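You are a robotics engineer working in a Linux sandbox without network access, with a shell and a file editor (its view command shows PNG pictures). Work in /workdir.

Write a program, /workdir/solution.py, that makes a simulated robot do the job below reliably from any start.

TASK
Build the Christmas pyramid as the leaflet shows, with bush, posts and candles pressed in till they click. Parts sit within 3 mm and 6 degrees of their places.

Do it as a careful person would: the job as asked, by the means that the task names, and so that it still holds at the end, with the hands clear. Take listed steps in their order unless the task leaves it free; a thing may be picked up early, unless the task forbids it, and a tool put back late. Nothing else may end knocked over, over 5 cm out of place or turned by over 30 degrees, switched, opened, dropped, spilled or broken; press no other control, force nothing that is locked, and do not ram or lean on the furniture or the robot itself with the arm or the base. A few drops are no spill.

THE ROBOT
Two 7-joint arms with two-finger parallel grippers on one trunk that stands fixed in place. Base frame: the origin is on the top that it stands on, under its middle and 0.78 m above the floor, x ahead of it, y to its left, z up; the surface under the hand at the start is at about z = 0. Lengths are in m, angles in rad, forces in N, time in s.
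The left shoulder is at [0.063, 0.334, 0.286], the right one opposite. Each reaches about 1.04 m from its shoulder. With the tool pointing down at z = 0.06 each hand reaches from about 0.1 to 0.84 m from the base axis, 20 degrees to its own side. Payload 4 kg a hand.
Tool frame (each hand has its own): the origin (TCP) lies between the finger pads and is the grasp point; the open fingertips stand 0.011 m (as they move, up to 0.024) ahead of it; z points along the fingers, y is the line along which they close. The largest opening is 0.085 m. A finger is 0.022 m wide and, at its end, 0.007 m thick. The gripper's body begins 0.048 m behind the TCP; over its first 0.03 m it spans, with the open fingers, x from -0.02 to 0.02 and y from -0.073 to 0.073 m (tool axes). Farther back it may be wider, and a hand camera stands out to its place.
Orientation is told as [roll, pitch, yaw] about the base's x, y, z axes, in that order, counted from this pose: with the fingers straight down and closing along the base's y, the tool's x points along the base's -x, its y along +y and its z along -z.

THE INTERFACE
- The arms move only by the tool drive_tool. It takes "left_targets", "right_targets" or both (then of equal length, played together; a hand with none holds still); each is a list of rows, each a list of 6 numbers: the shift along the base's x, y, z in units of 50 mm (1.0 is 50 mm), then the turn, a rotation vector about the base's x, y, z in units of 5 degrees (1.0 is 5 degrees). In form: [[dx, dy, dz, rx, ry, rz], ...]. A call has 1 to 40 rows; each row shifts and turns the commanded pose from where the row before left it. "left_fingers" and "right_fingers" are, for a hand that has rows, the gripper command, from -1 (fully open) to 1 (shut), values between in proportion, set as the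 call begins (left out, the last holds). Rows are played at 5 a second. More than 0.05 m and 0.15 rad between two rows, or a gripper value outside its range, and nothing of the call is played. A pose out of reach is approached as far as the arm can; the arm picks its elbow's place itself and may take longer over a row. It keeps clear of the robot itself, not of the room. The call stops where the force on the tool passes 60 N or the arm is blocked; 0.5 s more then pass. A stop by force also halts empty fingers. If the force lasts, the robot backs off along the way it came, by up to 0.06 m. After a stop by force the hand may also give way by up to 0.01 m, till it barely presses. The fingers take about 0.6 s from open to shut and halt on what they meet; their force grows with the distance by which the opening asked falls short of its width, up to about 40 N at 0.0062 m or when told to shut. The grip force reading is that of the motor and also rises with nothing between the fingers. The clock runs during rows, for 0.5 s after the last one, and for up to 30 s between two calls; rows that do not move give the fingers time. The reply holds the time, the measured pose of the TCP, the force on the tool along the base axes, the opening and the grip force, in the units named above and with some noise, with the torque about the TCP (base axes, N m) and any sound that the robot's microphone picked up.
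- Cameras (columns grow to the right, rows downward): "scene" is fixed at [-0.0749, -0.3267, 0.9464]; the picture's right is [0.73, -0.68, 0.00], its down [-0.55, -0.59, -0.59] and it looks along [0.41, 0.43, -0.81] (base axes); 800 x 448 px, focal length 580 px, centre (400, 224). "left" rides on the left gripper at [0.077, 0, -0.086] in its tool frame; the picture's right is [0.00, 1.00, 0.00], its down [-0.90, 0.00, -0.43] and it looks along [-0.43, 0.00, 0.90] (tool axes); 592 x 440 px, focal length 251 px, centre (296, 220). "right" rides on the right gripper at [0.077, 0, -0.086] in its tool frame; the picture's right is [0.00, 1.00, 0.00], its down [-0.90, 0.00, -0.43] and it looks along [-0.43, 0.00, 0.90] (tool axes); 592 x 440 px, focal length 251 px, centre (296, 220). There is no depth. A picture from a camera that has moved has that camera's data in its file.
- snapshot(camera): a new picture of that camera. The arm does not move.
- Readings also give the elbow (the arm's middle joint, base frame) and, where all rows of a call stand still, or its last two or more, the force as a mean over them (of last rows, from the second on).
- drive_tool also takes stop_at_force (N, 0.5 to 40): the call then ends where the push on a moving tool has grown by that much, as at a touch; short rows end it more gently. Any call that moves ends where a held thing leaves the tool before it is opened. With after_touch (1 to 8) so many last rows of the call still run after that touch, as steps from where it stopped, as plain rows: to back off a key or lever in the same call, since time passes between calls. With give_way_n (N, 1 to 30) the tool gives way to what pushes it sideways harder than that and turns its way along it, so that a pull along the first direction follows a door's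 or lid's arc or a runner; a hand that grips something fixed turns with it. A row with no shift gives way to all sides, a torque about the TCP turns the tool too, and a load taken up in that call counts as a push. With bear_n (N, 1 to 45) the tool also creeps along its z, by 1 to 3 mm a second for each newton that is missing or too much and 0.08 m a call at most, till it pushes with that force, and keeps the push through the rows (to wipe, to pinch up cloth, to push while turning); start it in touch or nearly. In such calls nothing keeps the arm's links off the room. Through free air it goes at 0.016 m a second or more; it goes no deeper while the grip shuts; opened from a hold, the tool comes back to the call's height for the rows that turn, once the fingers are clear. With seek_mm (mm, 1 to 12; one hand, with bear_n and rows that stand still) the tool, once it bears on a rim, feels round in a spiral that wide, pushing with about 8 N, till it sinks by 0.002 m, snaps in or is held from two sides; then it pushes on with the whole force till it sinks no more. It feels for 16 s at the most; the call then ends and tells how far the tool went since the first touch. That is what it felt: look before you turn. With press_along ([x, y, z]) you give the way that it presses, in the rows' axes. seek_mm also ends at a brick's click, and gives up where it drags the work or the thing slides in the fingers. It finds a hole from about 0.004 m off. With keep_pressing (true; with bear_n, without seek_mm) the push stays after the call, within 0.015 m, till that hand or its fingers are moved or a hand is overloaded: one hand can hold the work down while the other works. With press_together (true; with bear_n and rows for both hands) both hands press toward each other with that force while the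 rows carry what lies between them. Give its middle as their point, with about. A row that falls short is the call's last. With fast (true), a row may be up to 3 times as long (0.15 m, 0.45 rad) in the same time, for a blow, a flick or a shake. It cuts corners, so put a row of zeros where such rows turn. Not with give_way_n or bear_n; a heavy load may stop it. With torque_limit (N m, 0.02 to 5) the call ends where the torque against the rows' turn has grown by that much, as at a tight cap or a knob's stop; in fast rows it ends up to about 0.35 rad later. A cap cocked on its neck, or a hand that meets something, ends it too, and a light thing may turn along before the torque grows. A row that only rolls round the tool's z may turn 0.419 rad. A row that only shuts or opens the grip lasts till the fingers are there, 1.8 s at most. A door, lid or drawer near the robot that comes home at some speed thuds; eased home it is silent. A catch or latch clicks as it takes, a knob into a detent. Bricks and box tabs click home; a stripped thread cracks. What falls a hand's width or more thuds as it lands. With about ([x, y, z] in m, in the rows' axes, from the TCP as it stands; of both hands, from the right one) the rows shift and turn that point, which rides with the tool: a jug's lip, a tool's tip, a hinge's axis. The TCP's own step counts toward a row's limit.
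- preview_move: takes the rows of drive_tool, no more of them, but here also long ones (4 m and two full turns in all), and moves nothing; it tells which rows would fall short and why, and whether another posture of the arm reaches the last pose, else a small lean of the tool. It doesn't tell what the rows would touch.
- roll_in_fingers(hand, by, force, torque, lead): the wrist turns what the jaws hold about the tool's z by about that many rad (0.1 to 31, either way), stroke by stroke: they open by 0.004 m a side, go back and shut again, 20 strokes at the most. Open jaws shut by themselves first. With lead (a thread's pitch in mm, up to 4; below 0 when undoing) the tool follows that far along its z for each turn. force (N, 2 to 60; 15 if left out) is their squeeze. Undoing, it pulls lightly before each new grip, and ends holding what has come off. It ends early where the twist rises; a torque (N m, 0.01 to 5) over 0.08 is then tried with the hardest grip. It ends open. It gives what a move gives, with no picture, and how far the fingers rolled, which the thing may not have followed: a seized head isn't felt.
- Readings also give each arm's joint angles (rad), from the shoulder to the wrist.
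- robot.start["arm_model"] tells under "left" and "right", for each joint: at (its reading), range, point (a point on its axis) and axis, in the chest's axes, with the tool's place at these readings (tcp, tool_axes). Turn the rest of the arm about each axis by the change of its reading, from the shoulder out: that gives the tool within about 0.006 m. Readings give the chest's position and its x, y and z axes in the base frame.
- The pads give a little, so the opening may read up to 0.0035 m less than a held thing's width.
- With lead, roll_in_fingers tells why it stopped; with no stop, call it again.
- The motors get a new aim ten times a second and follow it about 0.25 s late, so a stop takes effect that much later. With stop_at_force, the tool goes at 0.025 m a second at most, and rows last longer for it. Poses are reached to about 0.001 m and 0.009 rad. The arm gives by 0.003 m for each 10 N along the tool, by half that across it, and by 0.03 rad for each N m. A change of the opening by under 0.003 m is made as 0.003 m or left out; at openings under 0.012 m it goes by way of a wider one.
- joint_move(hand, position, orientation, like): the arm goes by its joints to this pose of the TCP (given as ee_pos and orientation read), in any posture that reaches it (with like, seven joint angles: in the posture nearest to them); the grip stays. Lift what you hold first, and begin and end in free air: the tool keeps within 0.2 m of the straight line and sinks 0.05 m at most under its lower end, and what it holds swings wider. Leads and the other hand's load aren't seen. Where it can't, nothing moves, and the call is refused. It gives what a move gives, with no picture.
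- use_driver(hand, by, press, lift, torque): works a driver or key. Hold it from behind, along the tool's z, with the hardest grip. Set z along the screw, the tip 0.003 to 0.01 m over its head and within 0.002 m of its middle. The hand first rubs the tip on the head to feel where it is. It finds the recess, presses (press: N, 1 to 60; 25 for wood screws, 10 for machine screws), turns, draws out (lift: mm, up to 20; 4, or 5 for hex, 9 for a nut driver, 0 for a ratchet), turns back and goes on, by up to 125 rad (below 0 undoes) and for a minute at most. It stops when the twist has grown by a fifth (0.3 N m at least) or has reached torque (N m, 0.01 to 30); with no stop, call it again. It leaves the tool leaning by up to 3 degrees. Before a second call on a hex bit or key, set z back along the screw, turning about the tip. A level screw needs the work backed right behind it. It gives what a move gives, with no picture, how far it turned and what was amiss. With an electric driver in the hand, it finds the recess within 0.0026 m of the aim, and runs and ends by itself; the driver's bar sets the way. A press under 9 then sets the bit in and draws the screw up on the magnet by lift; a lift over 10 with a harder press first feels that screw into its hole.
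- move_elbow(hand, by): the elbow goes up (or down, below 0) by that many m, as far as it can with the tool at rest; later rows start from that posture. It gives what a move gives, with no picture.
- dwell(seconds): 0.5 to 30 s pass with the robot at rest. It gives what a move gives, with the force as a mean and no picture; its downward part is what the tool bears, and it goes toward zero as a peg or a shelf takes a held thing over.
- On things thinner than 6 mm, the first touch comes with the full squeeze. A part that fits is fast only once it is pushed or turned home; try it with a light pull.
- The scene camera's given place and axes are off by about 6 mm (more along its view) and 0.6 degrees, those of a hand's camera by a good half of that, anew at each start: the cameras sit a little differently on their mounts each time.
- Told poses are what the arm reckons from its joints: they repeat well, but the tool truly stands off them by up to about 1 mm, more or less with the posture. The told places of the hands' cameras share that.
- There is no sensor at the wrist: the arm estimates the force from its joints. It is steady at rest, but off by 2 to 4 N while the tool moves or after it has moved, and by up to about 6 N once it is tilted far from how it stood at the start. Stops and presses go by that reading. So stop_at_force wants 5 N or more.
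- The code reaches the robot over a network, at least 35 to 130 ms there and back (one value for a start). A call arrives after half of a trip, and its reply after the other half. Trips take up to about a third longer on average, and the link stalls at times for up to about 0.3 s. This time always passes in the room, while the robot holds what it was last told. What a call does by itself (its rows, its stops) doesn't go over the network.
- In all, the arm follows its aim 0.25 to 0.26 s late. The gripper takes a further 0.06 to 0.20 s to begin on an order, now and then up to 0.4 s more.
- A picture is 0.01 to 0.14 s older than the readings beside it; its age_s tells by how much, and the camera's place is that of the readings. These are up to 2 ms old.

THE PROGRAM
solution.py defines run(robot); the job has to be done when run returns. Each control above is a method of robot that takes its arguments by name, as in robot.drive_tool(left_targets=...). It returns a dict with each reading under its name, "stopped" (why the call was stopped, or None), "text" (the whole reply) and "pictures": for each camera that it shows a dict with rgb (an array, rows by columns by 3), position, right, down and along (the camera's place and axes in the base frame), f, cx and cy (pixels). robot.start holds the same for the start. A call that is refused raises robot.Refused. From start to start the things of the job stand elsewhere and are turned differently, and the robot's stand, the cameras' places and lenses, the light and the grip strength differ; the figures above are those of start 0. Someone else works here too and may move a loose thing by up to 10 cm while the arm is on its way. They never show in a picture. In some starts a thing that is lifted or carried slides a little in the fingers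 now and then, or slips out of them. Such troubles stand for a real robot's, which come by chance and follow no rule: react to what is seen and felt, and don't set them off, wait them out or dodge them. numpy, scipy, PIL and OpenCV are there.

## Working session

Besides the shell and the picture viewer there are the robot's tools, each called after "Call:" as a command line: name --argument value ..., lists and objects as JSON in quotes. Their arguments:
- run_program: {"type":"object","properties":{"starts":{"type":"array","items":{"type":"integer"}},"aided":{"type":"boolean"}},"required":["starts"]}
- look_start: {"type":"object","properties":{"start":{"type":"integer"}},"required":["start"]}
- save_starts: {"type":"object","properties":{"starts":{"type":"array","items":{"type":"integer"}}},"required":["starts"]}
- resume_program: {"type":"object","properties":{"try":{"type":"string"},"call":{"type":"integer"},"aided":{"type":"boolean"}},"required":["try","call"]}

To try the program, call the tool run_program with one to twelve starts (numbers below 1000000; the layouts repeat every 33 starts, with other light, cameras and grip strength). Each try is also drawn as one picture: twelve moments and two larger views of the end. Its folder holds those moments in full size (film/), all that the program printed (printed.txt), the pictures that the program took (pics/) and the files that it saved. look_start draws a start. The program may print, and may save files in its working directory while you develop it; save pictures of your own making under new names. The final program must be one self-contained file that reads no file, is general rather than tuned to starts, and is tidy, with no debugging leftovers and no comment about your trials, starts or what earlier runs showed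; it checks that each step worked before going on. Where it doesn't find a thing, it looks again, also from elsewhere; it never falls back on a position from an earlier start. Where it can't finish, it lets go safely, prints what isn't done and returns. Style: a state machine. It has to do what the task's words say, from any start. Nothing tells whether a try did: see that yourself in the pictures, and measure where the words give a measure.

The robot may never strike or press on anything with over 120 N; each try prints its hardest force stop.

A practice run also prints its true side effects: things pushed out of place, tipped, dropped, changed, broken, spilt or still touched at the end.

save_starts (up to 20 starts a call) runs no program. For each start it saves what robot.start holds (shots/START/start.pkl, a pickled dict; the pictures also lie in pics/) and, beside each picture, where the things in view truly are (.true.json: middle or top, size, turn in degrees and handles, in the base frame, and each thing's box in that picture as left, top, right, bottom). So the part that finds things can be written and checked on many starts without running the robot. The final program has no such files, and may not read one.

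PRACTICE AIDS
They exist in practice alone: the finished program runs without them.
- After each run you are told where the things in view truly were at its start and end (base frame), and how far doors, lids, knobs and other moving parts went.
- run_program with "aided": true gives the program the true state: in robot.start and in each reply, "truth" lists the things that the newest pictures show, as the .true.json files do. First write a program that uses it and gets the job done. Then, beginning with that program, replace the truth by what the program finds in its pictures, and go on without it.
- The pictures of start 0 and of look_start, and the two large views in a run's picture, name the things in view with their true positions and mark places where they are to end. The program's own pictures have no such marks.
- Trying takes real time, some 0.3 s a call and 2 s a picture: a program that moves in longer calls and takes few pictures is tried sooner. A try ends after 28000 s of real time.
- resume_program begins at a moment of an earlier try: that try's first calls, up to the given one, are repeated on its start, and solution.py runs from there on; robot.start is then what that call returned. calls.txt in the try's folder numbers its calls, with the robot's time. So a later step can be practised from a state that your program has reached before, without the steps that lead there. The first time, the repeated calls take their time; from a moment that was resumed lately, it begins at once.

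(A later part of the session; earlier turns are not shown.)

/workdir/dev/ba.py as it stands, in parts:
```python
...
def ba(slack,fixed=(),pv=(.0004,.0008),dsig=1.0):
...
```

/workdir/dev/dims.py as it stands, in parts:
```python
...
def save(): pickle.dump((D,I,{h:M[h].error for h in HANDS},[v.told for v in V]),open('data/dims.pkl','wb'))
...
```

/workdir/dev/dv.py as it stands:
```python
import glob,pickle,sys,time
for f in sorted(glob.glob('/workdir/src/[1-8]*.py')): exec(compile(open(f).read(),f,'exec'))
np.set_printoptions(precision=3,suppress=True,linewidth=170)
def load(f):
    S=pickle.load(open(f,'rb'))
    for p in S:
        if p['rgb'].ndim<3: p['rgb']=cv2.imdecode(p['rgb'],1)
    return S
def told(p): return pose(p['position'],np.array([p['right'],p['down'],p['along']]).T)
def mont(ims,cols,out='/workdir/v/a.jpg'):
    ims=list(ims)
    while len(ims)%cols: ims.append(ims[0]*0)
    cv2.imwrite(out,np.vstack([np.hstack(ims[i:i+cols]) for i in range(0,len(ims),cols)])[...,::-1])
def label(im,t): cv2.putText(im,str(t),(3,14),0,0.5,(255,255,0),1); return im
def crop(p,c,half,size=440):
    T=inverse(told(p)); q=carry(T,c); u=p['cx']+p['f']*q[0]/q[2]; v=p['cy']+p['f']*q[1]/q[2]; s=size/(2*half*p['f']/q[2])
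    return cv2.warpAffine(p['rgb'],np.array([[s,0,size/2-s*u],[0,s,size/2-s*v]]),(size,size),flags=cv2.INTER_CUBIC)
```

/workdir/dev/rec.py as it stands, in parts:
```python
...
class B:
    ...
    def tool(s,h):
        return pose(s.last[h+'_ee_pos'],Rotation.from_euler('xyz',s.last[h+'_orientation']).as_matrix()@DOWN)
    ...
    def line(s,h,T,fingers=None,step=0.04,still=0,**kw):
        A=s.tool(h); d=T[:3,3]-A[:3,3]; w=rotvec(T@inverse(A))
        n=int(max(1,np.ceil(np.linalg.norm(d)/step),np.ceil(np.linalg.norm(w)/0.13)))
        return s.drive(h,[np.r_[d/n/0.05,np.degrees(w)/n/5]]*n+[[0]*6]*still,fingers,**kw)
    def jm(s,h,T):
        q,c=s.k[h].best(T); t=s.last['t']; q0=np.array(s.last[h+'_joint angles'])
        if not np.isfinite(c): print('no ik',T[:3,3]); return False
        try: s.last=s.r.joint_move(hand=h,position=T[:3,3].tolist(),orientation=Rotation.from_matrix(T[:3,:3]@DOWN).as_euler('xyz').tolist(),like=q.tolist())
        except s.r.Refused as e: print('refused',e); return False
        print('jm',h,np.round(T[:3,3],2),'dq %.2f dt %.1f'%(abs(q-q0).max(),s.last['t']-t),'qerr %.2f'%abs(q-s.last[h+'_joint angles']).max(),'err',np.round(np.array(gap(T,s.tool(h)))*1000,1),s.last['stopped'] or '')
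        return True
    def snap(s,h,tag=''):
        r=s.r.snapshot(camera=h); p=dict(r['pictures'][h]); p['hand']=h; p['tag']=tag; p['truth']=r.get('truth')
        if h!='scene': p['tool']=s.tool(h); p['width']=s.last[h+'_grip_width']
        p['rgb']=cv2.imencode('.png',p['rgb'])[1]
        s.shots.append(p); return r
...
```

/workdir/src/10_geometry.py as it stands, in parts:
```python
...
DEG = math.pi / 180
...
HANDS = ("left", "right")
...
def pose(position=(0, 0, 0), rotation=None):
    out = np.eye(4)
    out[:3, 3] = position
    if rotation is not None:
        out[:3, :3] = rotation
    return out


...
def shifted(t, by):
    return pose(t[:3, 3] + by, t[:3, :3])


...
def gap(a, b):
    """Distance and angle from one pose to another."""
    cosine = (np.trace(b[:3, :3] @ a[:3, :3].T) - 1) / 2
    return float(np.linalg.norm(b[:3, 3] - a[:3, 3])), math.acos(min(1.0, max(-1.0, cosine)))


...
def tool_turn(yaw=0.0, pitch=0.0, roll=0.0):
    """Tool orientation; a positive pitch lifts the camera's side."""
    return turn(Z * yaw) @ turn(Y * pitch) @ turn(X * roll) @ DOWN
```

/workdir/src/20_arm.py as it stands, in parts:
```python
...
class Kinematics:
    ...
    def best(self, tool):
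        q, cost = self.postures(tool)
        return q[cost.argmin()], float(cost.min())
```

View /workdir/v/a.jpg

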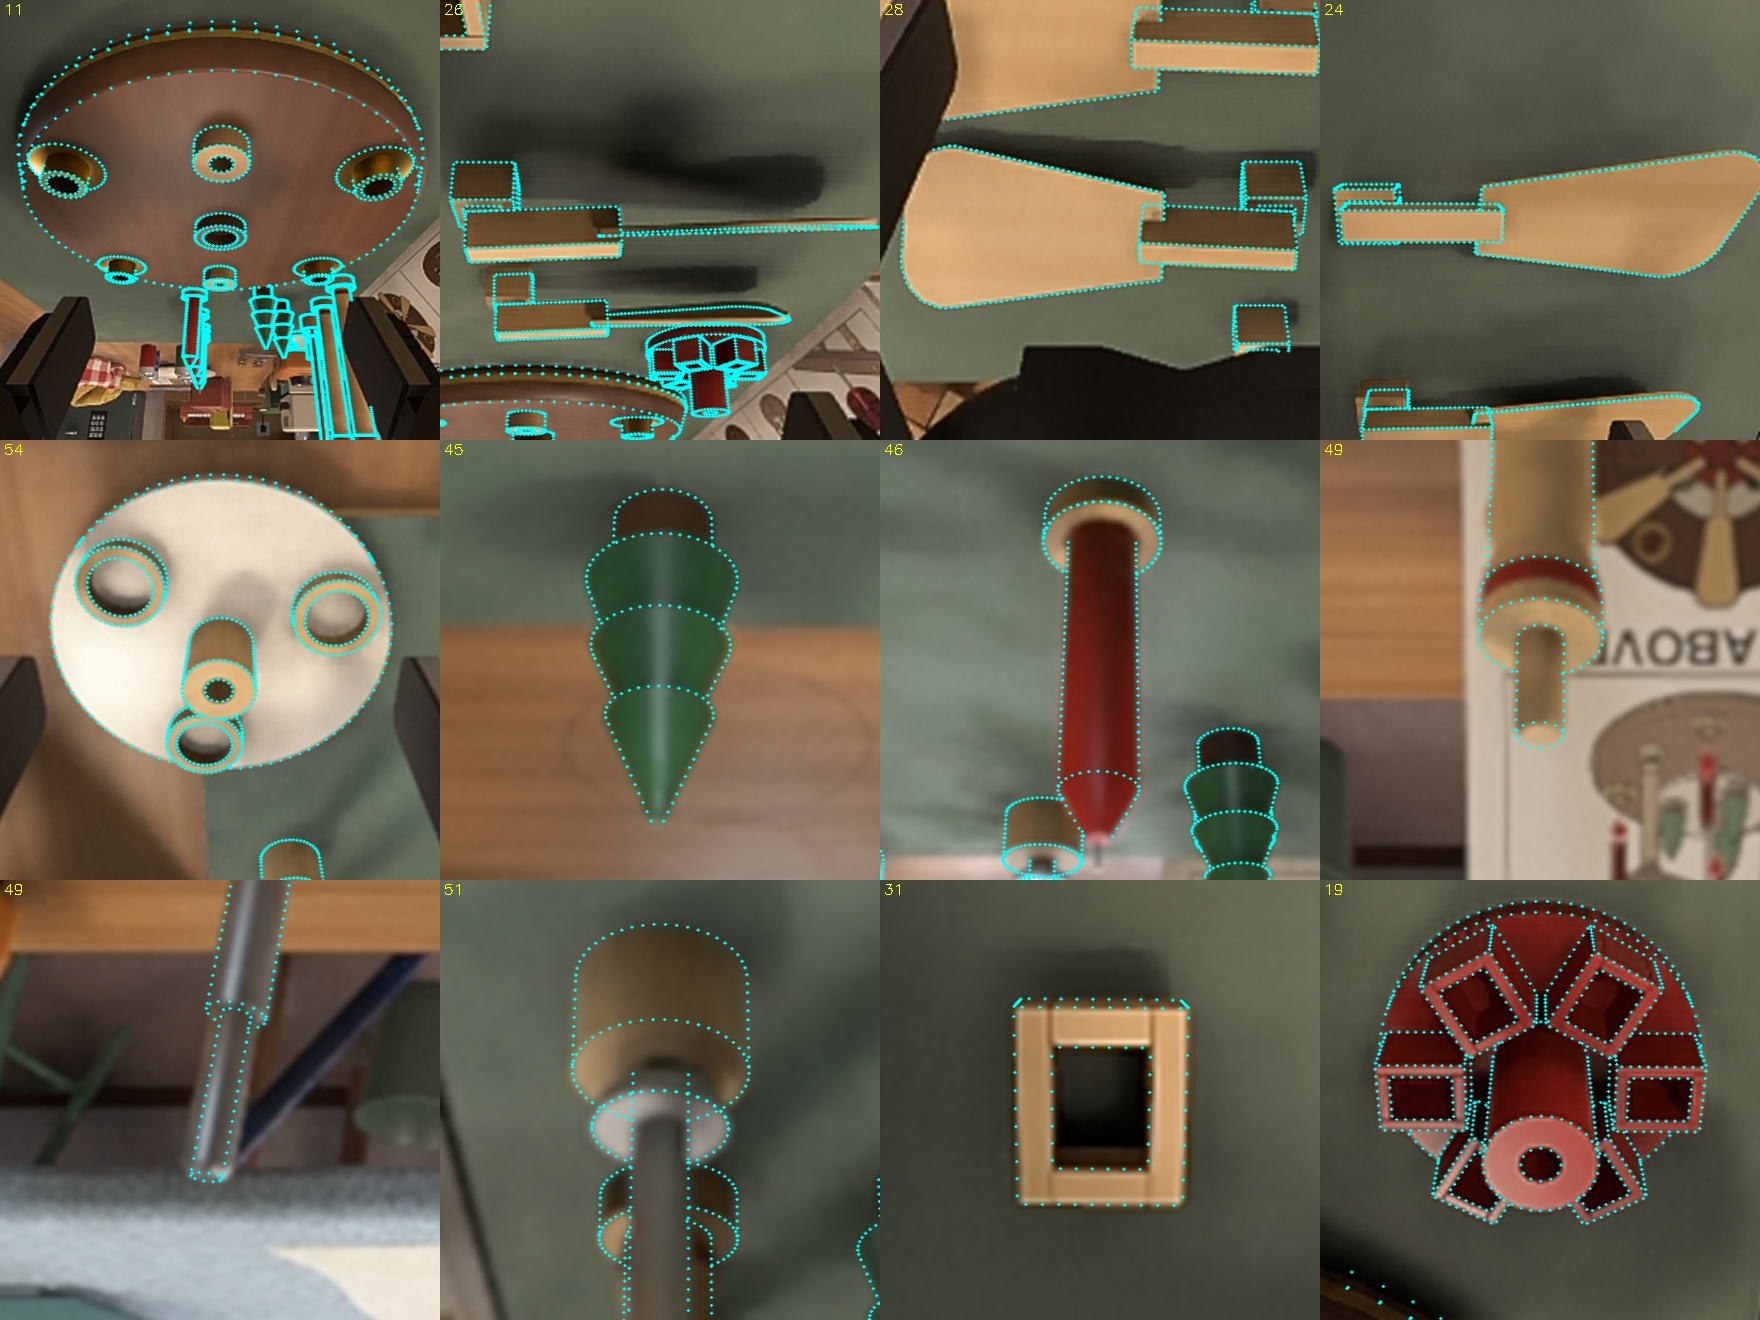

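```bash
cd /workdir
cat src/10_geometry.py src/20_arm.py dev/rec.py > solution.py; cat >> solution.py <<'E'
def run(robot):
    b=B(robot); L,R='left','right'
    fy=[t['centre'][1] for t in robot.start['truth'] if t['name']=='pyramid foot'][0]
    for h in HANDS:
        A=b.tool(h); b.line(h,shifted(A,Z*(0.33-A[2,3])))
    def at(h,x,y,z,yaw,j=False):
        T=pose((x,y,z),tool_turn(yaw*DEG))
        if j: b.jm(h,T)
        else: b.line(h,T,step=0.048)
        e=gap(T,b.tool(h))
        if e[0]>.003 or e[1]>.02: print('short',h,x,y,z,yaw,e)
        q=np.array(b.last[h+'_joint angles']); print(h,q.round(2),b.k[h].best(T)[0].round(2))
    at(R,.36,-.52,.30,-150,True); b.snap(R,'s')
    at(L,.36,.52,.30,150,True); b.snap(L,'s')
    for h,g in ((L,1),(R,-1)):
        at(h,.22,.56*g,.28,180); b.snap(h,'s')
        at(h,.38,.33*g,.28,180); b.snap(h,'s')
        at(h,.38,.1*g,.28,180); b.snap(h,'s')
        at(h,.24,.08*g,.28,180); b.snap(h,'s')
        at(h,.33,fy,.25,180); at(h,.33,fy,.12,180); b.snap(h,'c')
        at(h,.36,fy,.25,180); at(h,.36,fy-.02*g,.25,-90*g); at(h,.36,fy-.02*g,.2,-90*g); b.snap(h,'c')
        at(h,.36,fy,.25,-90*g);at(h,.36,fy,.25,180); at(h,.36,fy+.02*g,.25,90*g); at(h,.36,fy+.02*g,.2,90*g); b.snap(h,'c')
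        at(h,.36,fy,.3,90*g); at(h,.36,.6*g,.3,150*g)
    b.save()
E
```

```text
(no output)
```

Call:
run_program --starts '[2,5,11,18,25,29]' --aided true

```text
start 2: the program ran to its end; ended at 75 s after 50 calls; force stops 0; side effects: none; picture: runs/006_start2/film.png
truly, at the start (base frame, m): pyramid foot middle [0.36, -0.08, 0.025], turned -90.0 degrees; steel spindle middle [0.47, -0.33, 0.097], turned -90.0 degrees; white turntable middle [0.253, -0.44, 0.023], turned 178.0 degrees; turned spruce middle [0.402, -0.232, 0.038], turned -90.0 degrees; turned spruce middle [0.402, -0.284, 0.038], turned -90.0 degrees; turned spruce middle [0.402, -0.336, 0.038], turned -90.0 degrees; cross beam middle [0.151, -0.085, 0.014], turned 138.0 degrees; red hub middle [0.401, 0.08, 0.027], turned -98.0 degrees; wooden vane middle [0.233, 0.336, 0.016], turned 148.0 degrees; wooden vane middle [0.253, 0.216, 0.022], turned -90.0 degrees; wooden vane middle [0.253, 0.15, 0.022], turned -90.0 degrees; wooden vane middle [0.332, 0.373, 0.013], turned 159.0 degrees; wooden vane middle [0.413, 0.216, 0.022], turned -90.0 degrees; wooden vane middle [0.413, 0.15, 0.022], turned -90.0 degrees; brass bush middle [0.337, 0.092, 0.021], turned 163.0 degrees; turned post middle [0.47, -0.21, 0.083], turned -90.0 degrees
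truly, at the end (base frame, m): pyramid foot middle [0.36, -0.08, 0.025], turned -90.0 degrees; white turntable middle [0.253, -0.44, 0.023], turned 178.0 degrees; turned spruce middle [0.402, -0.232, 0.038], turned -90.0 degrees; turned spruce middle [0.402, -0.284, 0.038], turned -90.0 degrees; turned spruce middle [0.402, -0.336, 0.038], turned -90.0 degrees; cross beam middle [0.151, -0.085, 0.014], turned 138.0 degrees; red hub middle [0.401, 0.08, 0.027], turned -98.0 degrees; wooden vane middle [0.233, 0.336, 0.016], turned 148.0 degrees; wooden vane middle [0.253, 0.216, 0.022], turned -90.0 degrees; wooden vane middle [0.253, 0.15, 0.022], turned -90.0 degrees; wooden vane middle [0.332, 0.373, 0.013], turned 159.0 degrees; wooden vane middle [0.413, 0.216, 0.022], turned -90.0 degrees; wooden vane middle [0.413, 0.15, 0.022], turned -90.0 degrees; brass bush middle [0.337, 0.092, 0.021], turned 163.0 degrees; turned post middle [0.47, -0.21, 0.083], turned -90.0 degrees; turned post middle [0.47, -0.27, 0.083], turned -90.0 degrees
.  ] [ 0.95  0.04  0.    1.91  0.    1.19 -0.95]
left [ 0.64  0.54 -0.57  1.4   0.3   1.28 -1.24] [ 0.99  0.48 -0.    1.42  0.    1.25 -0.99]
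left [ 0.67  0.69 -0.52  1.61  0.4   0.95 -1.33] [ 0.99  0.63 -0.    1.62  0.    0.89 -0.99]
left [ 0.59  0.59 -0.59  1.34  0.32  1.31 -1.19] [ 0.94  0.52  0.    1.35  0.    1.27 -0.94]
left [ 0.84  0.56 -0.2   1.28  0.11  1.3  -2.62] [ 0.96  0.55 -0.    1.29 -0.    1.3  -2.53]
left [ 0.85  0.61 -0.19  1.38  0.12  1.17 -2.62] [ 0.96  0.59 -0.    1.38 -0.    1.16 -2.53]
left [ 0.83  0.53 -0.19  1.35  0.1   1.28 -2.59] [ 0.94  0.52  0.    1.35 -0.    1.27 -2.51]
left [ 0.62  0.58 -0.56  1.33  0.31  1.31 -1.18] [ 0.94  0.52  0.    1.35  0.    1.27 -0.94]
left [ 0.38  0.66 -0.97  1.4   0.55  1.37  0.2 ] [0.92 0.48 0.   1.42 0.   1.25 0.66]
left [ 0.38  0.72 -0.96  1.48  0.61  1.26  0.16] [ 0.92  0.52 -0.    1.51  0.    1.11  0.66]
left [ 0.44  0.66 -0.97  1.22  0.53  1.52  0.24] [0.94 0.49 0.   1.24 0.   1.42 0.63]
left [-1.22  0.31 -0.65  1.58  0.19  1.32  1.06] [-0.73  0.24 -0.    1.6  -0.    1.3   1.26]
right [-0.78 -0.04  0.19  1.99  0.    1.19  0.96] [-0.96 -0.03  0.    1.98 -0.    1.19  0.96]
right [-0.3   0.08 -0.31  1.87  0.02  1.2  -0.02] [ 0.    0.07 -0.    1.88  0.    1.19 -0.  ]
right [ 0.23  0.28 -0.52  1.66  0.15  1.25 -0.77] [ 0.62  0.23 -0.    1.68  0.    1.23 -0.62]
right [ 0.36  0.07 -0.62  1.89  0.04  1.19 -0.99] [ 0.95  0.04 -0.    1.91  0.    1.19 -0.95]
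right [ 0.31  0.24 -0.54  1.81  0.14  1.12 -0.9 ] [ 0.75  0.2  -0.    1.82  0.    1.11 -0.75]
right [ 0.37  0.46 -0.48  2.03  0.31  0.72 -1.06] [ 0.75  0.41  0.    2.04  0.    0.69 -0.75]
right [ 0.27  0.3  -0.55  1.74  0.17  1.14 -0.87] [ 0.69  0.25 -0.    1.76  0.    1.13 -0.7 ]
right [ 0.54  0.3  -0.25  1.7   0.08  1.15 -2.38] [ 0.73  0.28 -0.    1.72  0.    1.14 -2.3 ]
right [ 0.55  0.36 -0.24  1.8   0.1   0.99 -2.4 ] [ 0.73  0.34 -0.    1.81  0.    0.99 -2.3 ]
right [ 0.5   0.27 -0.24  1.75  0.06  1.13 -2.33] [ 0.69  0.25 -0.    1.76  0.    1.13 -2.27]
right [ 0.27  0.3  -0.55  1.74  0.17  1.14 -0.86] [ 0.69  0.25 -0.    1.76  0.    1.13 -0.7 ]
right [-0.04  0.36 -0.91  1.77  0.3   1.16  0.6 ] [ 0.65  0.23 -0.    1.79 -0.    1.12  0.92]
right [ 0.01  0.42 -0.86  1.87  0.37  1.02  0.54] [ 0.65  0.29  0.    1.89 -0.    0.96  0.92]
right [ 0.01  0.33 -0.91  1.62  0.27  1.32  0.6 ] [ 0.69  0.21 -0.    1.64 -0.    1.29  0.88]
right [-0.99  0.26 -0.34  1.6   0.09  1.3   1.16] [-0.73  0.24  0.    1.6  -0.    1.3   1.26]
real 77.74667835235596 sim 75.1

start 5: the program ran to its end; ended at 79 s after 50 calls; force stops 0; side effects: none; picture: runs/006_start5/film.png
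truly, at the start (base frame, m): pyramid foot middle [0.36, 0.12, 0.025], turned -90.0 degrees; steel spindle middle [0.47, -0.13, 0.097], turned -90.0 degrees; white turntable middle [0.195, -0.115, 0.023], turned -35.0 degrees; turned spruce middle [0.402, -0.032, 0.038], turned -90.0 degrees; turned spruce middle [0.402, -0.084, 0.038], turned -90.0 degrees; turned spruce middle [0.554, -0.193, 0.011], turned 83.0 degrees; cross beam middle [0.19, 0.22, 0.015], turned -90.0 degrees; red hub middle [0.455, 0.27, 0.027], turned -90.0 degrees; wooden vane middle [0.186, 0.569, 0.007], turned 136.0 degrees; wooden vane middle [0.253, 0.416, 0.022], turned -90.0 degrees; wooden vane middle [0.253, 0.35, 0.022], turned -90.0 degrees; wooden vane middle [0.517, 0.424, 0.01], turned 9.0 degrees; wooden vane middle [0.413, 0.416, 0.022], turned -90.0 degrees; wooden vane middle [0.413, 0.35, 0.022], turned -90.0 degrees; brass bush middle [0.294, 0.268, 0.021], turned 139.0 degrees; turned post middle [0.47, -0.01, 0.083], turned -90.0 degrees
truly, at the end (base frame, m): pyramid foot middle [0.36, 0.12, 0.025], turned -90.0 degrees; steel spindle middle [0.47, -0.13, 0.097], turned -90.0 degrees; white turntable middle [0.195, -0.115, 0.023], turned -35.0 degrees; turned spruce middle [0.402, -0.032, 0.038], turned -90.0 degrees; turned spruce middle [0.402, -0.084, 0.038], turned -90.0 degrees; turned spruce middle [0.554, -0.193, 0.011], turned 83.0 degrees; cross beam middle [0.19, 0.22, 0.015], turned -90.0 degrees; red hub middle [0.455, 0.27, 0.027], turned -90.0 degrees; wooden vane middle [0.186, 0.569, 0.007], turned 136.0 degrees; wooden vane middle [0.253, 0.416, 0.022], turned -90.0 degrees; wooden vane middle [0.253, 0.35, 0.022], turned -90.0 degrees;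 wooden vane middle [0.517, 0.424, 0.01], turned 9.0 degrees; wooden vane middle [0.413, 0.416, 0.022], turned -90.0 degrees; wooden vane middle [0.413, 0.35, 0.022], turned -90.0 degrees; brass bush middle [0.294, 0.268, 0.021], turned 139.0 degrees; turned post middle [0.47, -0.01, 0.083], turned -90.0 degrees
1.19 -1.  ] [ 0.95  0.04  0.    1.91 -0.    1.19 -0.95]
left [ 0.21  0.18 -0.52  1.88  0.1   1.1  -0.77] [ 0.66  0.15  0.    1.89 -0.    1.1  -0.66]
left [ 0.32  0.41 -0.44  2.11  0.27  0.67 -0.94] [ 0.66  0.36  0.    2.12 -0.    0.66 -0.66]
left [ 0.18  0.24 -0.52  1.82  0.13  1.12 -0.75] [ 0.61  0.2   0.    1.83 -0.    1.11 -0.61]
left [ 0.45  0.24 -0.24  1.79  0.06  1.12 -2.29] [ 0.65  0.23  0.    1.79 -0.    1.12 -2.23]
left [ 0.47  0.3  -0.23  1.88  0.08  0.97 -2.31] [ 0.65  0.29 -0.    1.89 -0.    0.96 -2.23]
left [ 0.42  0.21 -0.22  1.82  0.05  1.12 -2.24] [ 0.61  0.2   0.    1.83 -0.    1.11 -2.18]
left [ 0.2   0.24 -0.51  1.81  0.13  1.12 -0.75] [ 0.61  0.2   0.    1.83 -0.    1.11 -0.61]
left [-0.1   0.26 -0.82  1.84  0.21  1.13  0.78] [0.57 0.18 0.   1.86 0.   1.11 1.01]
left [-0.05  0.34 -0.78  1.93  0.28  0.98  0.7 ] [ 0.57  0.24 -0.    1.96  0.    0.94  1.01]
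left [-0.05  0.24 -0.82  1.7   0.18  1.28  0.76] [0.61 0.16 0.   1.71 0.   1.27 0.96]
left [-0.91  0.26 -0.22  1.59  0.06  1.31  1.2 ] [-0.73  0.24  0.    1.6   0.    1.3   1.26]
right [-0.71 -0.04  0.26  1.99  0.    1.19  0.96] [-0.96 -0.03 -0.    1.98 -0.    1.19  0.96]
right [-0.23  0.08 -0.24  1.87  0.02  1.2  -0.01] [-0.    0.07  0.    1.88  0.    1.19  0.  ]
right [ 0.22  0.28 -0.53  1.66  0.16  1.24 -0.79] [ 0.62  0.23 -0.    1.68  0.    1.23 -0.62]
right [ 0.34  0.07 -0.62  1.89  0.04  1.19 -0.98] [ 0.95  0.04  0.    1.91  0.    1.19 -0.95]
right [ 0.71  0.63 -0.58  1.26  0.34  1.35 -1.28] [ 1.03  0.55 -0.    1.29  0.    1.3  -1.03]
right [ 0.73  0.75 -0.52  1.49  0.42  1.01 -1.36] [ 1.03  0.69  0.    1.49  0.    0.96 -1.03]
right [ 0.69  0.66 -0.57  1.2   0.35  1.37 -1.22] [ 0.98  0.59 -0.    1.22  0.    1.33 -0.98]
right [ 0.91  0.64 -0.19  1.14  0.12  1.37 -2.65] [ 1.    0.64 -0.    1.14 -0.    1.36 -2.57]
right [ 0.91  0.68 -0.18  1.24  0.12  1.23 -2.66] [ 1.    0.67 -0.    1.24 -0.    1.23 -2.57]
right [ 0.87  0.61 -0.21  1.21  0.12  1.34 -2.64] [ 0.98  0.59 -0.    1.22 -0.    1.33 -2.55]
right [ 0.7   0.66 -0.56  1.19  0.34  1.38 -1.23] [ 0.98  0.59 -0.    1.22  0.    1.33 -0.98]
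right [ 0.48  0.74 -0.96  1.26  0.6   1.43  0.18] [ 0.96  0.55  0.    1.29 -0.    1.3   0.61]
right [ 0.48  0.78 -0.93  1.36  0.62  1.31  0.15] [ 0.96  0.59  0.    1.38 -0.    1.16  0.61]
right [ 0.56  0.74 -0.95  1.08  0.58  1.58  0.21] [0.98 0.57 0.   1.09 0.   1.48 0.59]
right [-1.21  0.3  -0.62  1.58  0.18  1.31  1.09] [-0.73  0.24 -0.    1.6  -0.    1.3   1.26]
real 78.82322454452515 sim 79.0

start 11: the program ran to its end; ended at 77 s after 50 calls; force stops 0; side effects: none; picture: runs/006_start11/film.png
truly, at the start (base frame, m): pyramid foot middle [0.36, -0.03, 0.025], turned -90.0 degrees; steel spindle middle [0.47, -0.28, 0.097], turned -90.0 degrees; white turntable middle [0.485, -0.388, 0.023], turned 5.0 degrees; turned spruce middle [0.38, -0.17, 0.038], turned 114.0 degrees; turned spruce middle [0.402, -0.234, 0.038], turned -90.0 degrees; turned spruce middle [0.196, -0.314, 0.038], turned 18.0 degrees; cross beam middle [0.147, -0.018, 0.013], turned -122.0 degrees; red hub middle [0.465, 0.134, 0.027], turned -4.0 degrees; wooden vane middle [0.212, 0.447, 0.007], turned 34.0 degrees; wooden vane middle [0.253, 0.266, 0.022], turned -90.0 degrees; wooden vane middle [0.253, 0.2, 0.022], turned -90.0 degrees; wooden vane middle [0.43, 0.387, 0.012], turned 170.0 degrees; wooden vane middle [0.413, 0.266, 0.022], turned -90.0 degrees; wooden vane middle [0.413, 0.2, 0.022], turned -90.0 degrees; brass bush middle [0.307, 0.144, 0.021], turned -134.0 degrees; turned post middle [0.47, -0.16, 0.083], turned -90.0 degrees
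truly, at the end (base frame, m): pyramid foot middle [0.36, -0.03, 0.025], turned -90.0 degrees; steel spindle middle [0.47, -0.28, 0.097], turned -90.0 degrees; white turntable middle [0.485, -0.388, 0.023], turned 5.0 degrees; turned spruce middle [0.38, -0.17, 0.038], turned 114.0 degrees; turned spruce middle [0.402, -0.234, 0.038], turned -90.0 degrees; turned spruce middle [0.196, -0.314, 0.038], turned 18.0 degrees; cross beam middle [0.147, -0.018, 0.013], turned -122.0 degrees; red hub middle [0.465, 0.134, 0.027], turned -4.0 degrees; wooden vane middle [0.212, 0.447, 0.007], turned 34.0 degrees; wooden vane middle [0.253, 0.266, 0.022], turned -90.0 degrees; wooden vane middle [0.253, 0.2, 0.022], turned -90.0 degrees; wooden vane middle [0.43, 0.387, 0.012], turned 170.0 degrees; wooden vane middle [0.413, 0.266, 0.022], turned -90.0 degrees; wooden vane middle [0.413, 0.2, 0.022], turned -90.0 degrees; brass bush middle [0.307, 0.144, 0.021], turned -134.0 degrees; turned post middle [0.47, -0.16, 0.083], turned -90.0 degrees
 1.18 -0.97] [ 0.95  0.04  0.    1.91 -0.    1.19 -0.95]
left [ 0.54  0.46 -0.58  1.54  0.26  1.23 -1.16] [ 0.93  0.39 -0.    1.56 -0.    1.19 -0.93]
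left [ 0.58  0.62 -0.51  1.76  0.38  0.87 -1.26] [ 0.93  0.55 -0.    1.77 -0.    0.82 -0.93]
left [ 0.5   0.49 -0.59  1.49  0.28  1.24 -1.12] [ 0.88  0.43 -0.    1.5  -0.    1.22 -0.88]
left [ 0.76  0.47 -0.22  1.44  0.1   1.24 -2.56] [ 0.9   0.46  0.    1.44  0.    1.24 -2.47]
left [ 0.77  0.52 -0.2   1.53  0.12  1.1  -2.57] [ 0.9   0.51  0.    1.54  0.    1.1  -2.47]
left [ 0.74  0.44 -0.2   1.49  0.09  1.22 -2.52] [ 0.88  0.43 -0.    1.5   0.    1.22 -2.45]
left [ 0.51  0.49 -0.56  1.48  0.27  1.24 -1.11] [ 0.88  0.43 -0.    1.5  -0.    1.22 -0.88]
left [ 0.24  0.58 -0.99  1.53  0.49  1.3   0.29] [ 0.85  0.39 -0.    1.55 -0.    1.2   0.72]
left [ 0.27  0.63 -0.94  1.62  0.54  1.18  0.23] [ 0.85  0.44  0.    1.65 -0.    1.05  0.72]
left [ 0.31  0.57 -0.99  1.36  0.47  1.45  0.3 ] [ 0.88  0.39  0.    1.39 -0.    1.36  0.69]
left [-1.15  0.29 -0.56  1.59  0.16  1.31  1.1 ] [-0.73  0.24  0.    1.6   0.    1.3   1.26]
right [-0.8  -0.03  0.17  1.98  0.    1.19  0.97] [-0.96 -0.03  0.    1.98  0.    1.19  0.96]
right [-0.31  0.08 -0.34  1.87  0.04  1.2  -0.04] [-0.    0.07 -0.    1.88  0.    1.19  0.  ]
right [ 0.2   0.28 -0.53  1.67  0.14  1.23 -0.78] [ 0.62  0.24  0.    1.68  0.    1.23 -0.62]
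right [ 0.34  0.07 -0.63  1.9   0.04  1.19 -0.99] [ 0.95  0.04 -0.    1.91 -0.    1.19 -0.95]
right [ 0.4   0.34 -0.58  1.7   0.2   1.16 -1.03] [ 0.84  0.28  0.    1.72  0.    1.14 -0.84]
right [ 0.48  0.53 -0.5   1.91  0.36  0.79 -1.18] [ 0.84  0.47 -0.    1.93  0.    0.74 -0.84]
right [ 0.36  0.39 -0.59  1.64  0.23  1.18 -1.  ] [ 0.79  0.33 -0.    1.65  0.    1.16 -0.78]
right [ 0.66  0.37 -0.21  1.6   0.08  1.18 -2.47] [ 0.82  0.36 -0.    1.6  -0.    1.18 -2.39]
right [ 0.65  0.43 -0.23  1.69  0.11  1.04 -2.49] [ 0.82  0.41 -0.    1.7  -0.    1.03 -2.39]
right [ 0.61  0.34 -0.23  1.65  0.08  1.16 -2.44] [ 0.79  0.33 -0.    1.65 -0.    1.16 -2.36]
right [ 0.38  0.39 -0.57  1.63  0.22  1.19 -1.  ] [ 0.79  0.33 -0.    1.65  0.    1.16 -0.78]
right [ 0.09  0.46 -0.97  1.67  0.41  1.22  0.42] [0.75 0.3  0.   1.69 0.   1.15 0.82]
right [ 0.13  0.52 -0.92  1.76  0.46  1.09  0.37] [0.75 0.36 0.   1.79 0.   1.   0.82]
right [ 0.13  0.45 -0.99  1.52  0.38  1.38  0.43] [0.79 0.29 0.   1.54 0.   1.31 0.79]
right [-1.1   0.28 -0.48  1.58  0.14  1.31  1.12] [-0.73  0.24 -0.    1.6   0.    1.3   1.26]
real 80.0053071975708 sim 77.3

start 18: the program ran to its end; ended at 77 s after 50 calls; force stops 0; side effects: none; picture: runs/006_start18/film.png
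truly, at the start (base frame, m): pyramid foot middle [0.36, -0.08, 0.025], turned -90.0 degrees; steel spindle middle [0.47, -0.33, 0.097], turned -90.0 degrees; white turntable middle [0.519, -0.425, 0.021], turned 16.0 degrees; turned spruce middle [0.402, -0.232, 0.038], turned -90.0 degrees; turned spruce middle [0.402, -0.284, 0.038], turned -90.0 degrees; turned spruce middle [0.237, -0.357, 0.038], turned 124.0 degrees; cross beam middle [0.15, -0.048, 0.013], turned -80.0 degrees; red hub middle [0.455, 0.07, 0.027], turned -90.0 degrees; wooden vane middle [0.284, 0.364, 0.007], turned -127.0 degrees; wooden vane middle [0.253, 0.216, 0.022], turned -90.0 degrees; wooden vane middle [0.135, 0.221, 0.008], turned -9.0 degrees; wooden vane middle [0.436, 0.396, 0.007], turned 18.0 degrees; wooden vane middle [0.413, 0.216, 0.022], turned -90.0 degrees; wooden vane middle [0.413, 0.15, 0.022], turned -90.0 degrees; brass bush middle [0.265, 0.109, 0.021], turned 10.0 degrees; turned post middle [0.47, -0.21, 0.083], turned -90.0 degrees
truly, at the end (base frame, m): pyramid foot middle [0.36, -0.08, 0.025], turned -90.0 degrees; steel spindle middle [0.47, -0.33, 0.097], turned -90.0 degrees; white turntable middle [0.519, -0.425, 0.021], turned 16.0 degrees; turned spruce middle [0.402, -0.232, 0.038], turned -90.0 degrees; turned spruce middle [0.402, -0.284, 0.038], turned -90.0 degrees; turned spruce middle [0.237, -0.357, 0.038], turned 124.0 degrees; cross beam middle [0.15, -0.048, 0.013], turned -80.0 degrees; red hub middle [0.455, 0.07, 0.027], turned -90.0 degrees; wooden vane middle [0.284, 0.364, 0.007], turned -127.0 degrees; wooden vane middle [0.253, 0.216, 0.022], turned -90.0 degrees; wooden vane middle [0.135, 0.221, 0.008], turned -9.0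 degrees; wooden vane middle [0.436, 0.396, 0.007], turned 18.0 degrees; wooden vane middle [0.413, 0.216, 0.022], turned -90.0 degrees; wooden vane middle [0.413, 0.15, 0.022], turned -90.0 degrees; brass bush middle [0.265, 0.109, 0.021], turned 10.0 degrees; turned post middle [0.47, -0.21, 0.083], turned -90.0 degrees
.99] [ 0.95  0.04 -0.    1.91  0.    1.19 -0.95]
left [ 0.63  0.55 -0.6   1.4   0.31  1.29 -1.25] [ 0.99  0.48  0.    1.42  0.    1.25 -0.99]
left [ 0.67  0.69 -0.51  1.61  0.4   0.94 -1.32] [ 0.99  0.63  0.    1.62  0.    0.89 -0.99]
left [ 0.61  0.58 -0.58  1.34  0.32  1.31 -1.19] [ 0.94  0.52  0.    1.35  0.    1.27 -0.94]
left [ 0.85  0.56 -0.19  1.29  0.11  1.29 -2.61] [ 0.96  0.55 -0.    1.29 -0.    1.3  -2.53]
left [ 0.83  0.61 -0.21  1.38  0.13  1.17 -2.63] [ 0.96  0.6   0.    1.38 -0.    1.16 -2.53]
left [ 0.81  0.53 -0.21  1.35  0.11  1.28 -2.6 ] [ 0.94  0.52  0.    1.35 -0.    1.27 -2.51]
left [ 0.61  0.58 -0.57  1.34  0.32  1.31 -1.19] [ 0.94  0.52  0.    1.35  0.    1.27 -0.94]
left [ 0.37  0.67 -0.99  1.39  0.55  1.37  0.22] [0.92 0.48 0.   1.41 0.   1.25 0.66]
left [ 0.39  0.72 -0.94  1.49  0.6   1.24  0.17] [0.92 0.53 0.   1.51 0.   1.11 0.66]
left [ 0.44  0.66 -0.98  1.21  0.54  1.52  0.22] [ 0.94  0.49 -0.    1.24  0.    1.42  0.63]
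left [-1.21  0.31 -0.63  1.58  0.18  1.31  1.08] [-0.73  0.24 -0.    1.6  -0.    1.3   1.26]
right [-0.8  -0.03  0.17  1.98  0.    1.2   0.96] [-0.96 -0.03  0.    1.98 -0.    1.19  0.96]
right [-0.32  0.08 -0.34  1.88  0.03  1.19 -0.03] [-0.    0.07  0.    1.88 -0.    1.19  0.  ]
right [ 0.21  0.28 -0.54  1.66  0.16  1.25 -0.79] [ 0.62  0.23  0.    1.68 -0.    1.23 -0.62]
right [ 0.34  0.07 -0.64  1.9   0.04  1.18 -0.99] [ 0.95  0.04  0.    1.91 -0.    1.19 -0.95]
right [ 0.3   0.25 -0.56  1.81  0.15  1.13 -0.9 ] [ 0.75  0.2   0.    1.82 -0.    1.11 -0.75]
right [ 0.37  0.47 -0.5   2.03  0.32  0.72 -1.07] [ 0.75  0.41  0.    2.04 -0.    0.69 -0.75]
right [ 0.27  0.3  -0.56  1.74  0.18  1.15 -0.88] [ 0.69  0.25  0.    1.76 -0.    1.13 -0.69]
right [ 0.55  0.29 -0.23  1.71  0.07  1.14 -2.38] [ 0.73  0.28 -0.    1.72  0.    1.14 -2.3 ]
right [ 0.53  0.36 -0.26  1.8   0.11  1.   -2.41] [ 0.73  0.34 -0.    1.81  0.    0.99 -2.3 ]
right [ 0.48  0.26 -0.26  1.76  0.07  1.13 -2.34] [ 0.69  0.25  0.    1.76  0.    1.13 -2.27]
right [ 0.29  0.3  -0.53  1.74  0.17  1.14 -0.86] [ 0.69  0.25  0.    1.76 -0.    1.13 -0.69]
right [-0.05  0.36 -0.92  1.78  0.3   1.16  0.6 ] [ 0.65  0.23  0.    1.79 -0.    1.12  0.92]
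right [ 0.02  0.43 -0.87  1.86  0.38  1.03  0.52] [ 0.65  0.29  0.    1.89 -0.    0.96  0.92]
right [ 0.01  0.33 -0.92  1.62  0.28  1.32  0.6 ] [ 0.69  0.21 -0.    1.64 -0.    1.29  0.88]
right [-0.99  0.26 -0.34  1.59  0.09  1.31  1.16] [-0.73  0.24 -0.    1.6  -0.    1.3   1.26]
real 82.40159630775452 sim 77.0

start 25: the program ran to its end; ended at 76 s after 50 calls; force stops 0; side effects: none; picture: runs/006_start25/film.png
truly, at the start (base frame, m): pyramid foot middle [0.36, -0.08, 0.025], turned -90.0 degrees; steel spindle middle [0.47, -0.33, 0.097], turned -90.0 degrees; white turntable middle [0.53, -0.43, 0.02], turned -92.0 degrees; turned spruce middle [0.379, -0.241, 0.038], turned 100.0 degrees; turned spruce middle [0.429, -0.258, 0.038], turned 76.0 degrees; turned spruce middle [0.25, -0.465, 0.038], turned 126.0 degrees; cross beam middle [0.145, -0.034, 0.013], turned 70.0 degrees; red hub middle [0.455, 0.07, 0.027], turned -90.0 degrees; wooden vane middle [0.182, 0.355, 0.011], turned 152.0 degrees; wooden vane middle [0.189, 0.215, 0.018], turned -105.0 degrees; wooden vane middle [0.253, 0.15, 0.022], turned -90.0 degrees; wooden vane middle [0.32, 0.371, 0.008], turned -151.0 degrees; wooden vane middle [0.413, 0.216, 0.022], turned -90.0 degrees; wooden vane middle [0.413, 0.15, 0.022], turned -90.0 degrees; brass bush middle [0.342, 0.07, 0.021], turned -112.0 degrees; turned post middle [0.47, -0.21, 0.083], turned -90.0 degrees
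truly, at the end (base frame, m): pyramid foot middle [0.36, -0.08, 0.025], turned -90.0 degrees; steel spindle middle [0.47, -0.33, 0.097], turned -90.0 degrees; white turntable middle [0.53, -0.43, 0.02], turned -92.0 degrees; turned spruce middle [0.379, -0.241, 0.038], turned 100.0 degrees; turned spruce middle [0.429, -0.258, 0.038], turned 76.0 degrees; turned spruce middle [0.25, -0.465, 0.038], turned 126.0 degrees; cross beam middle [0.145, -0.034, 0.013], turned 70.0 degrees; red hub middle [0.455, 0.07, 0.027], turned -90.0 degrees; wooden vane middle [0.182, 0.355, 0.011], turned 152.0 degrees; wooden vane middle [0.189, 0.215, 0.018], turned -105.0 degrees; wooden vane middle [0.253, 0.15, 0.022], turned -90.0 degrees; wooden vane middle [0.32, 0.371, 0.008], turned -151.0 degrees; wooden vane middle [0.413, 0.216, 0.022], turned -90.0 degrees; wooden vane middle [0.413, 0.15, 0.022], turned -90.0 degrees; brass bush middle [0.342, 0.07, 0.021], turned -112.0 degrees; turned post middle [0.47, -0.21, 0.083], turned -90.0 degrees
.04 -0.    1.91 -0.    1.19 -0.95]
left [ 0.64  0.54 -0.58  1.4   0.3   1.28 -1.23] [ 0.99  0.48  0.    1.42 -0.    1.25 -0.99]
left [ 0.67  0.7  -0.52  1.61  0.4   0.95 -1.32] [ 0.99  0.63  0.    1.63 -0.    0.89 -0.99]
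left [ 0.6   0.58 -0.58  1.34  0.32  1.31 -1.19] [ 0.94  0.52  0.    1.35 -0.    1.27 -0.94]
left [ 0.84  0.56 -0.19  1.29  0.1   1.3  -2.61] [ 0.96  0.55 -0.    1.29  0.    1.3  -2.53]
left [ 0.86  0.61 -0.18  1.38  0.11  1.17 -2.62] [ 0.96  0.59  0.    1.38  0.    1.16 -2.53]
left [ 0.81  0.54 -0.22  1.34  0.11  1.28 -2.6 ] [ 0.94  0.52  0.    1.35  0.    1.27 -2.51]
left [ 0.6   0.59 -0.58  1.34  0.32  1.31 -1.19] [ 0.94  0.52  0.    1.35 -0.    1.27 -0.94]
left [ 0.38  0.66 -0.97  1.4   0.55  1.37  0.22] [ 0.92  0.48  0.    1.42 -0.    1.25  0.66]
left [ 0.38  0.72 -0.95  1.48  0.6   1.25  0.17] [ 0.92  0.52  0.    1.51 -0.    1.11  0.66]
left [ 0.44  0.65 -0.97  1.22  0.52  1.51  0.23] [ 0.94  0.49 -0.    1.24 -0.    1.42  0.63]
left [-1.21  0.3  -0.63  1.58  0.19  1.31  1.08] [-0.73  0.24 -0.    1.6  -0.    1.3   1.26]
right [-0.79 -0.03  0.18  1.98  0.    1.19  0.96] [-0.96 -0.03 -0.    1.98 -0.    1.19  0.96]
right [-0.3   0.08 -0.33  1.87  0.04  1.19 -0.02] [ 0.    0.07 -0.    1.88 -0.    1.19  0.  ]
right [ 0.21  0.28 -0.53  1.66  0.15  1.25 -0.78] [ 0.62  0.23 -0.    1.68 -0.    1.23 -0.62]
right [ 0.34  0.07 -0.63  1.9   0.04  1.18 -0.99] [ 0.95  0.04  0.    1.91 -0.    1.19 -0.95]
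right [ 0.3   0.25 -0.55  1.81  0.14  1.12 -0.9 ] [ 0.75  0.2   0.    1.82 -0.    1.12 -0.75]
right [ 0.38  0.46 -0.49  2.03  0.32  0.73 -1.07] [ 0.75  0.41 -0.    2.04 -0.    0.69 -0.75]
right [ 0.27  0.3  -0.55  1.74  0.18  1.14 -0.87] [ 0.7   0.25  0.    1.76 -0.    1.13 -0.69]
right [ 0.56  0.29 -0.23  1.71  0.07  1.14 -2.38] [ 0.73  0.28  0.    1.72  0.    1.14 -2.3 ]
right [ 0.54  0.36 -0.26  1.8   0.11  0.99 -2.4 ] [ 0.73  0.34  0.    1.81  0.    0.99 -2.3 ]
right [ 0.49  0.27 -0.25  1.75  0.07  1.13 -2.34] [ 0.7   0.25  0.    1.76  0.    1.13 -2.27]
right [ 0.27  0.3  -0.55  1.74  0.18  1.15 -0.87] [ 0.7   0.25  0.    1.76 -0.    1.13 -0.69]
right [-0.03  0.36 -0.91  1.77  0.3   1.17  0.6 ] [ 0.65  0.23 -0.    1.79 -0.    1.12  0.92]
right [ 0.02  0.42 -0.86  1.87  0.37  1.02  0.53] [ 0.65  0.29 -0.    1.89 -0.    0.96  0.92]
right [ 0.01  0.33 -0.91  1.62  0.27  1.32  0.6 ] [ 0.7   0.21 -0.    1.64 -0.    1.29  0.88]
right [-0.99  0.26 -0.35  1.6   0.1   1.3   1.16] [-0.73  0.24 -0.    1.6  -0.    1.3   1.26]
real 77.65134859085083 sim 76.1

start 29: the program ran to its end; ended at 80 s after 50 calls; force stops 0; side effects: none; picture: runs/006_start29/film.png
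truly, at the start (base frame, m): pyramid foot middle [0.36, 0.12, 0.025], turned -90.0 degrees; steel spindle middle [0.47, -0.13, 0.097], turned -90.0 degrees; white turntable middle [0.442, -0.223, 0.023], turned -90.0 degrees; turned spruce middle [0.402, -0.032, 0.038], turned -90.0 degrees; turned spruce middle [0.402, -0.084, 0.038], turned -90.0 degrees; turned spruce middle [0.257, -0.106, 0.038], turned 155.0 degrees; cross beam middle [0.074, 0.139, 0.006], turned -85.0 degrees; red hub middle [0.424, 0.338, 0.027], turned 31.0 degrees; wooden vane middle [0.253, 0.482, 0.022], turned -90.0 degrees; wooden vane middle [0.253, 0.416, 0.022], turned -90.0 degrees; wooden vane middle [0.253, 0.35, 0.022], turned -90.0 degrees; wooden vane middle [0.428, 0.551, 0.007], turned -98.0 degrees; wooden vane middle [0.523, 0.442, 0.012], turned 78.0 degrees; wooden vane middle [0.214, 0.573, 0.007], turned 110.0 degrees; brass bush middle [0.332, 0.329, 0.021], turned -34.0 degrees; turned post middle [0.47, -0.01, 0.083], turned -90.0 degrees
truly, at the end (base frame, m): pyramid foot middle [0.36, 0.12, 0.025], turned -90.0 degrees; steel spindle middle [0.47, -0.13, 0.097], turned -90.0 degrees; white turntable middle [0.442, -0.223, 0.023], turned -90.0 degrees; turned spruce middle [0.402, -0.032, 0.038], turned -90.0 degrees; turned spruce middle [0.402, -0.084, 0.038], turned -90.0 degrees; turned spruce middle [0.257, -0.106, 0.038], turned 155.0 degrees; cross beam middle [0.074, 0.139, 0.006], turned -85.0 degrees; red hub middle [0.424, 0.338, 0.027], turned 31.0 degrees; wooden vane middle [0.253, 0.482, 0.022], turned -90.0 degrees; wooden vane middle [0.253, 0.416, 0.022], turned -90.0 degrees; wooden vane middle [0.253, 0.35, 0.022], turned -90.0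 degrees; wooden vane middle [0.428, 0.551, 0.007], turned -98.0 degrees; wooden vane middle [0.523, 0.442, 0.012], turned 78.0 degrees; wooden vane middle [0.214, 0.573, 0.007], turned 110.0 degrees; brass bush middle [0.332, 0.329, 0.021], turned -34.0 degrees; turned post middle [0.47, -0.01, 0.083], turned -90.0 degrees
0.04  0.    1.91  0.    1.19 -0.95]
left [ 0.22  0.18 -0.52  1.88  0.1   1.1  -0.77] [ 0.66  0.15 -0.    1.89  0.    1.1  -0.66]
left [ 0.3   0.41 -0.46  2.11  0.29  0.68 -0.96] [ 0.66  0.37  0.    2.12  0.    0.65 -0.66]
left [ 0.19  0.24 -0.52  1.81  0.13  1.12 -0.75] [ 0.61  0.2  -0.    1.83  0.    1.11 -0.61]
left [ 0.46  0.24 -0.24  1.79  0.06  1.12 -2.29] [ 0.65  0.23 -0.    1.79  0.    1.12 -2.23]
left [ 0.44  0.3  -0.27  1.88  0.1   0.96 -2.33] [ 0.65  0.29 -0.    1.89  0.    0.96 -2.23]
left [ 0.38  0.21 -0.26  1.82  0.06  1.11 -2.24] [ 0.61  0.2  -0.    1.83  0.    1.11 -2.18]
left [ 0.21  0.24 -0.49  1.81  0.13  1.12 -0.74] [ 0.61  0.2  -0.    1.83  0.    1.11 -0.61]
left [-0.1   0.26 -0.81  1.84  0.21  1.12  0.78] [ 0.56  0.18  0.    1.86 -0.    1.11  1.01]
left [-0.03  0.34 -0.77  1.94  0.29  0.98  0.7 ] [ 0.56  0.24 -0.    1.96 -0.    0.94  1.01]
left [-0.05  0.24 -0.81  1.69  0.18  1.29  0.76] [ 0.61  0.16 -0.    1.71 -0.    1.27  0.96]
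left [-0.9   0.26 -0.22  1.59  0.06  1.31  1.2 ] [-0.73  0.24 -0.    1.6  -0.    1.3   1.26]
right [-0.72 -0.04  0.24  1.99  0.01  1.19  0.96] [-0.96 -0.03  0.    1.98  0.    1.19  0.96]
right [-0.24  0.08 -0.26  1.87  0.03  1.2  -0.04] [ 0.    0.07 -0.    1.88  0.    1.19  0.  ]
right [ 0.21  0.28 -0.53  1.66  0.15  1.24 -0.77] [ 0.62  0.23 -0.    1.68  0.    1.23 -0.62]
right [ 0.35  0.07 -0.63  1.9   0.04  1.19 -0.99] [ 0.95  0.04  0.    1.91  0.    1.19 -0.95]
right [ 0.71  0.62 -0.58  1.27  0.34  1.34 -1.28] [ 1.03  0.56 -0.    1.29  0.    1.3  -1.03]
right [ 0.72  0.76 -0.53  1.48  0.42  1.01 -1.36] [ 1.03  0.69 -0.    1.49  0.    0.96 -1.03]
right [ 0.7   0.66 -0.55  1.21  0.34  1.37 -1.22] [ 0.98  0.59 -0.    1.22  0.    1.33 -0.98]
right [ 0.9   0.65 -0.2   1.13  0.12  1.37 -2.66] [ 1.    0.64 -0.    1.14 -0.    1.36 -2.57]
right [ 0.9   0.68 -0.18  1.23  0.12  1.24 -2.66] [ 1.    0.67 -0.    1.24 -0.    1.23 -2.57]
right [ 0.88  0.6  -0.18  1.22  0.1   1.33 -2.63] [ 0.98  0.59 -0.    1.22 -0.    1.33 -2.55]
right [ 0.69  0.66 -0.57  1.2   0.35  1.37 -1.23] [ 0.98  0.59 -0.    1.22  0.    1.33 -0.98]
right [ 0.49  0.73 -0.94  1.26  0.58  1.42  0.19] [ 0.96  0.55 -0.    1.29  0.    1.3   0.61]
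right [ 0.48  0.78 -0.93  1.36  0.62  1.31  0.14] [ 0.96  0.59 -0.    1.38  0.    1.16  0.61]
right [ 0.57  0.72 -0.93  1.07  0.56  1.58  0.22] [ 0.98  0.57 -0.    1.09  0.    1.47  0.59]
right [-1.19  0.3  -0.61  1.59  0.17  1.3   1.09] [-0.73  0.24  0.    1.6   0.    1.3   1.26]
real 80.9573016166687 sim 80.5
```

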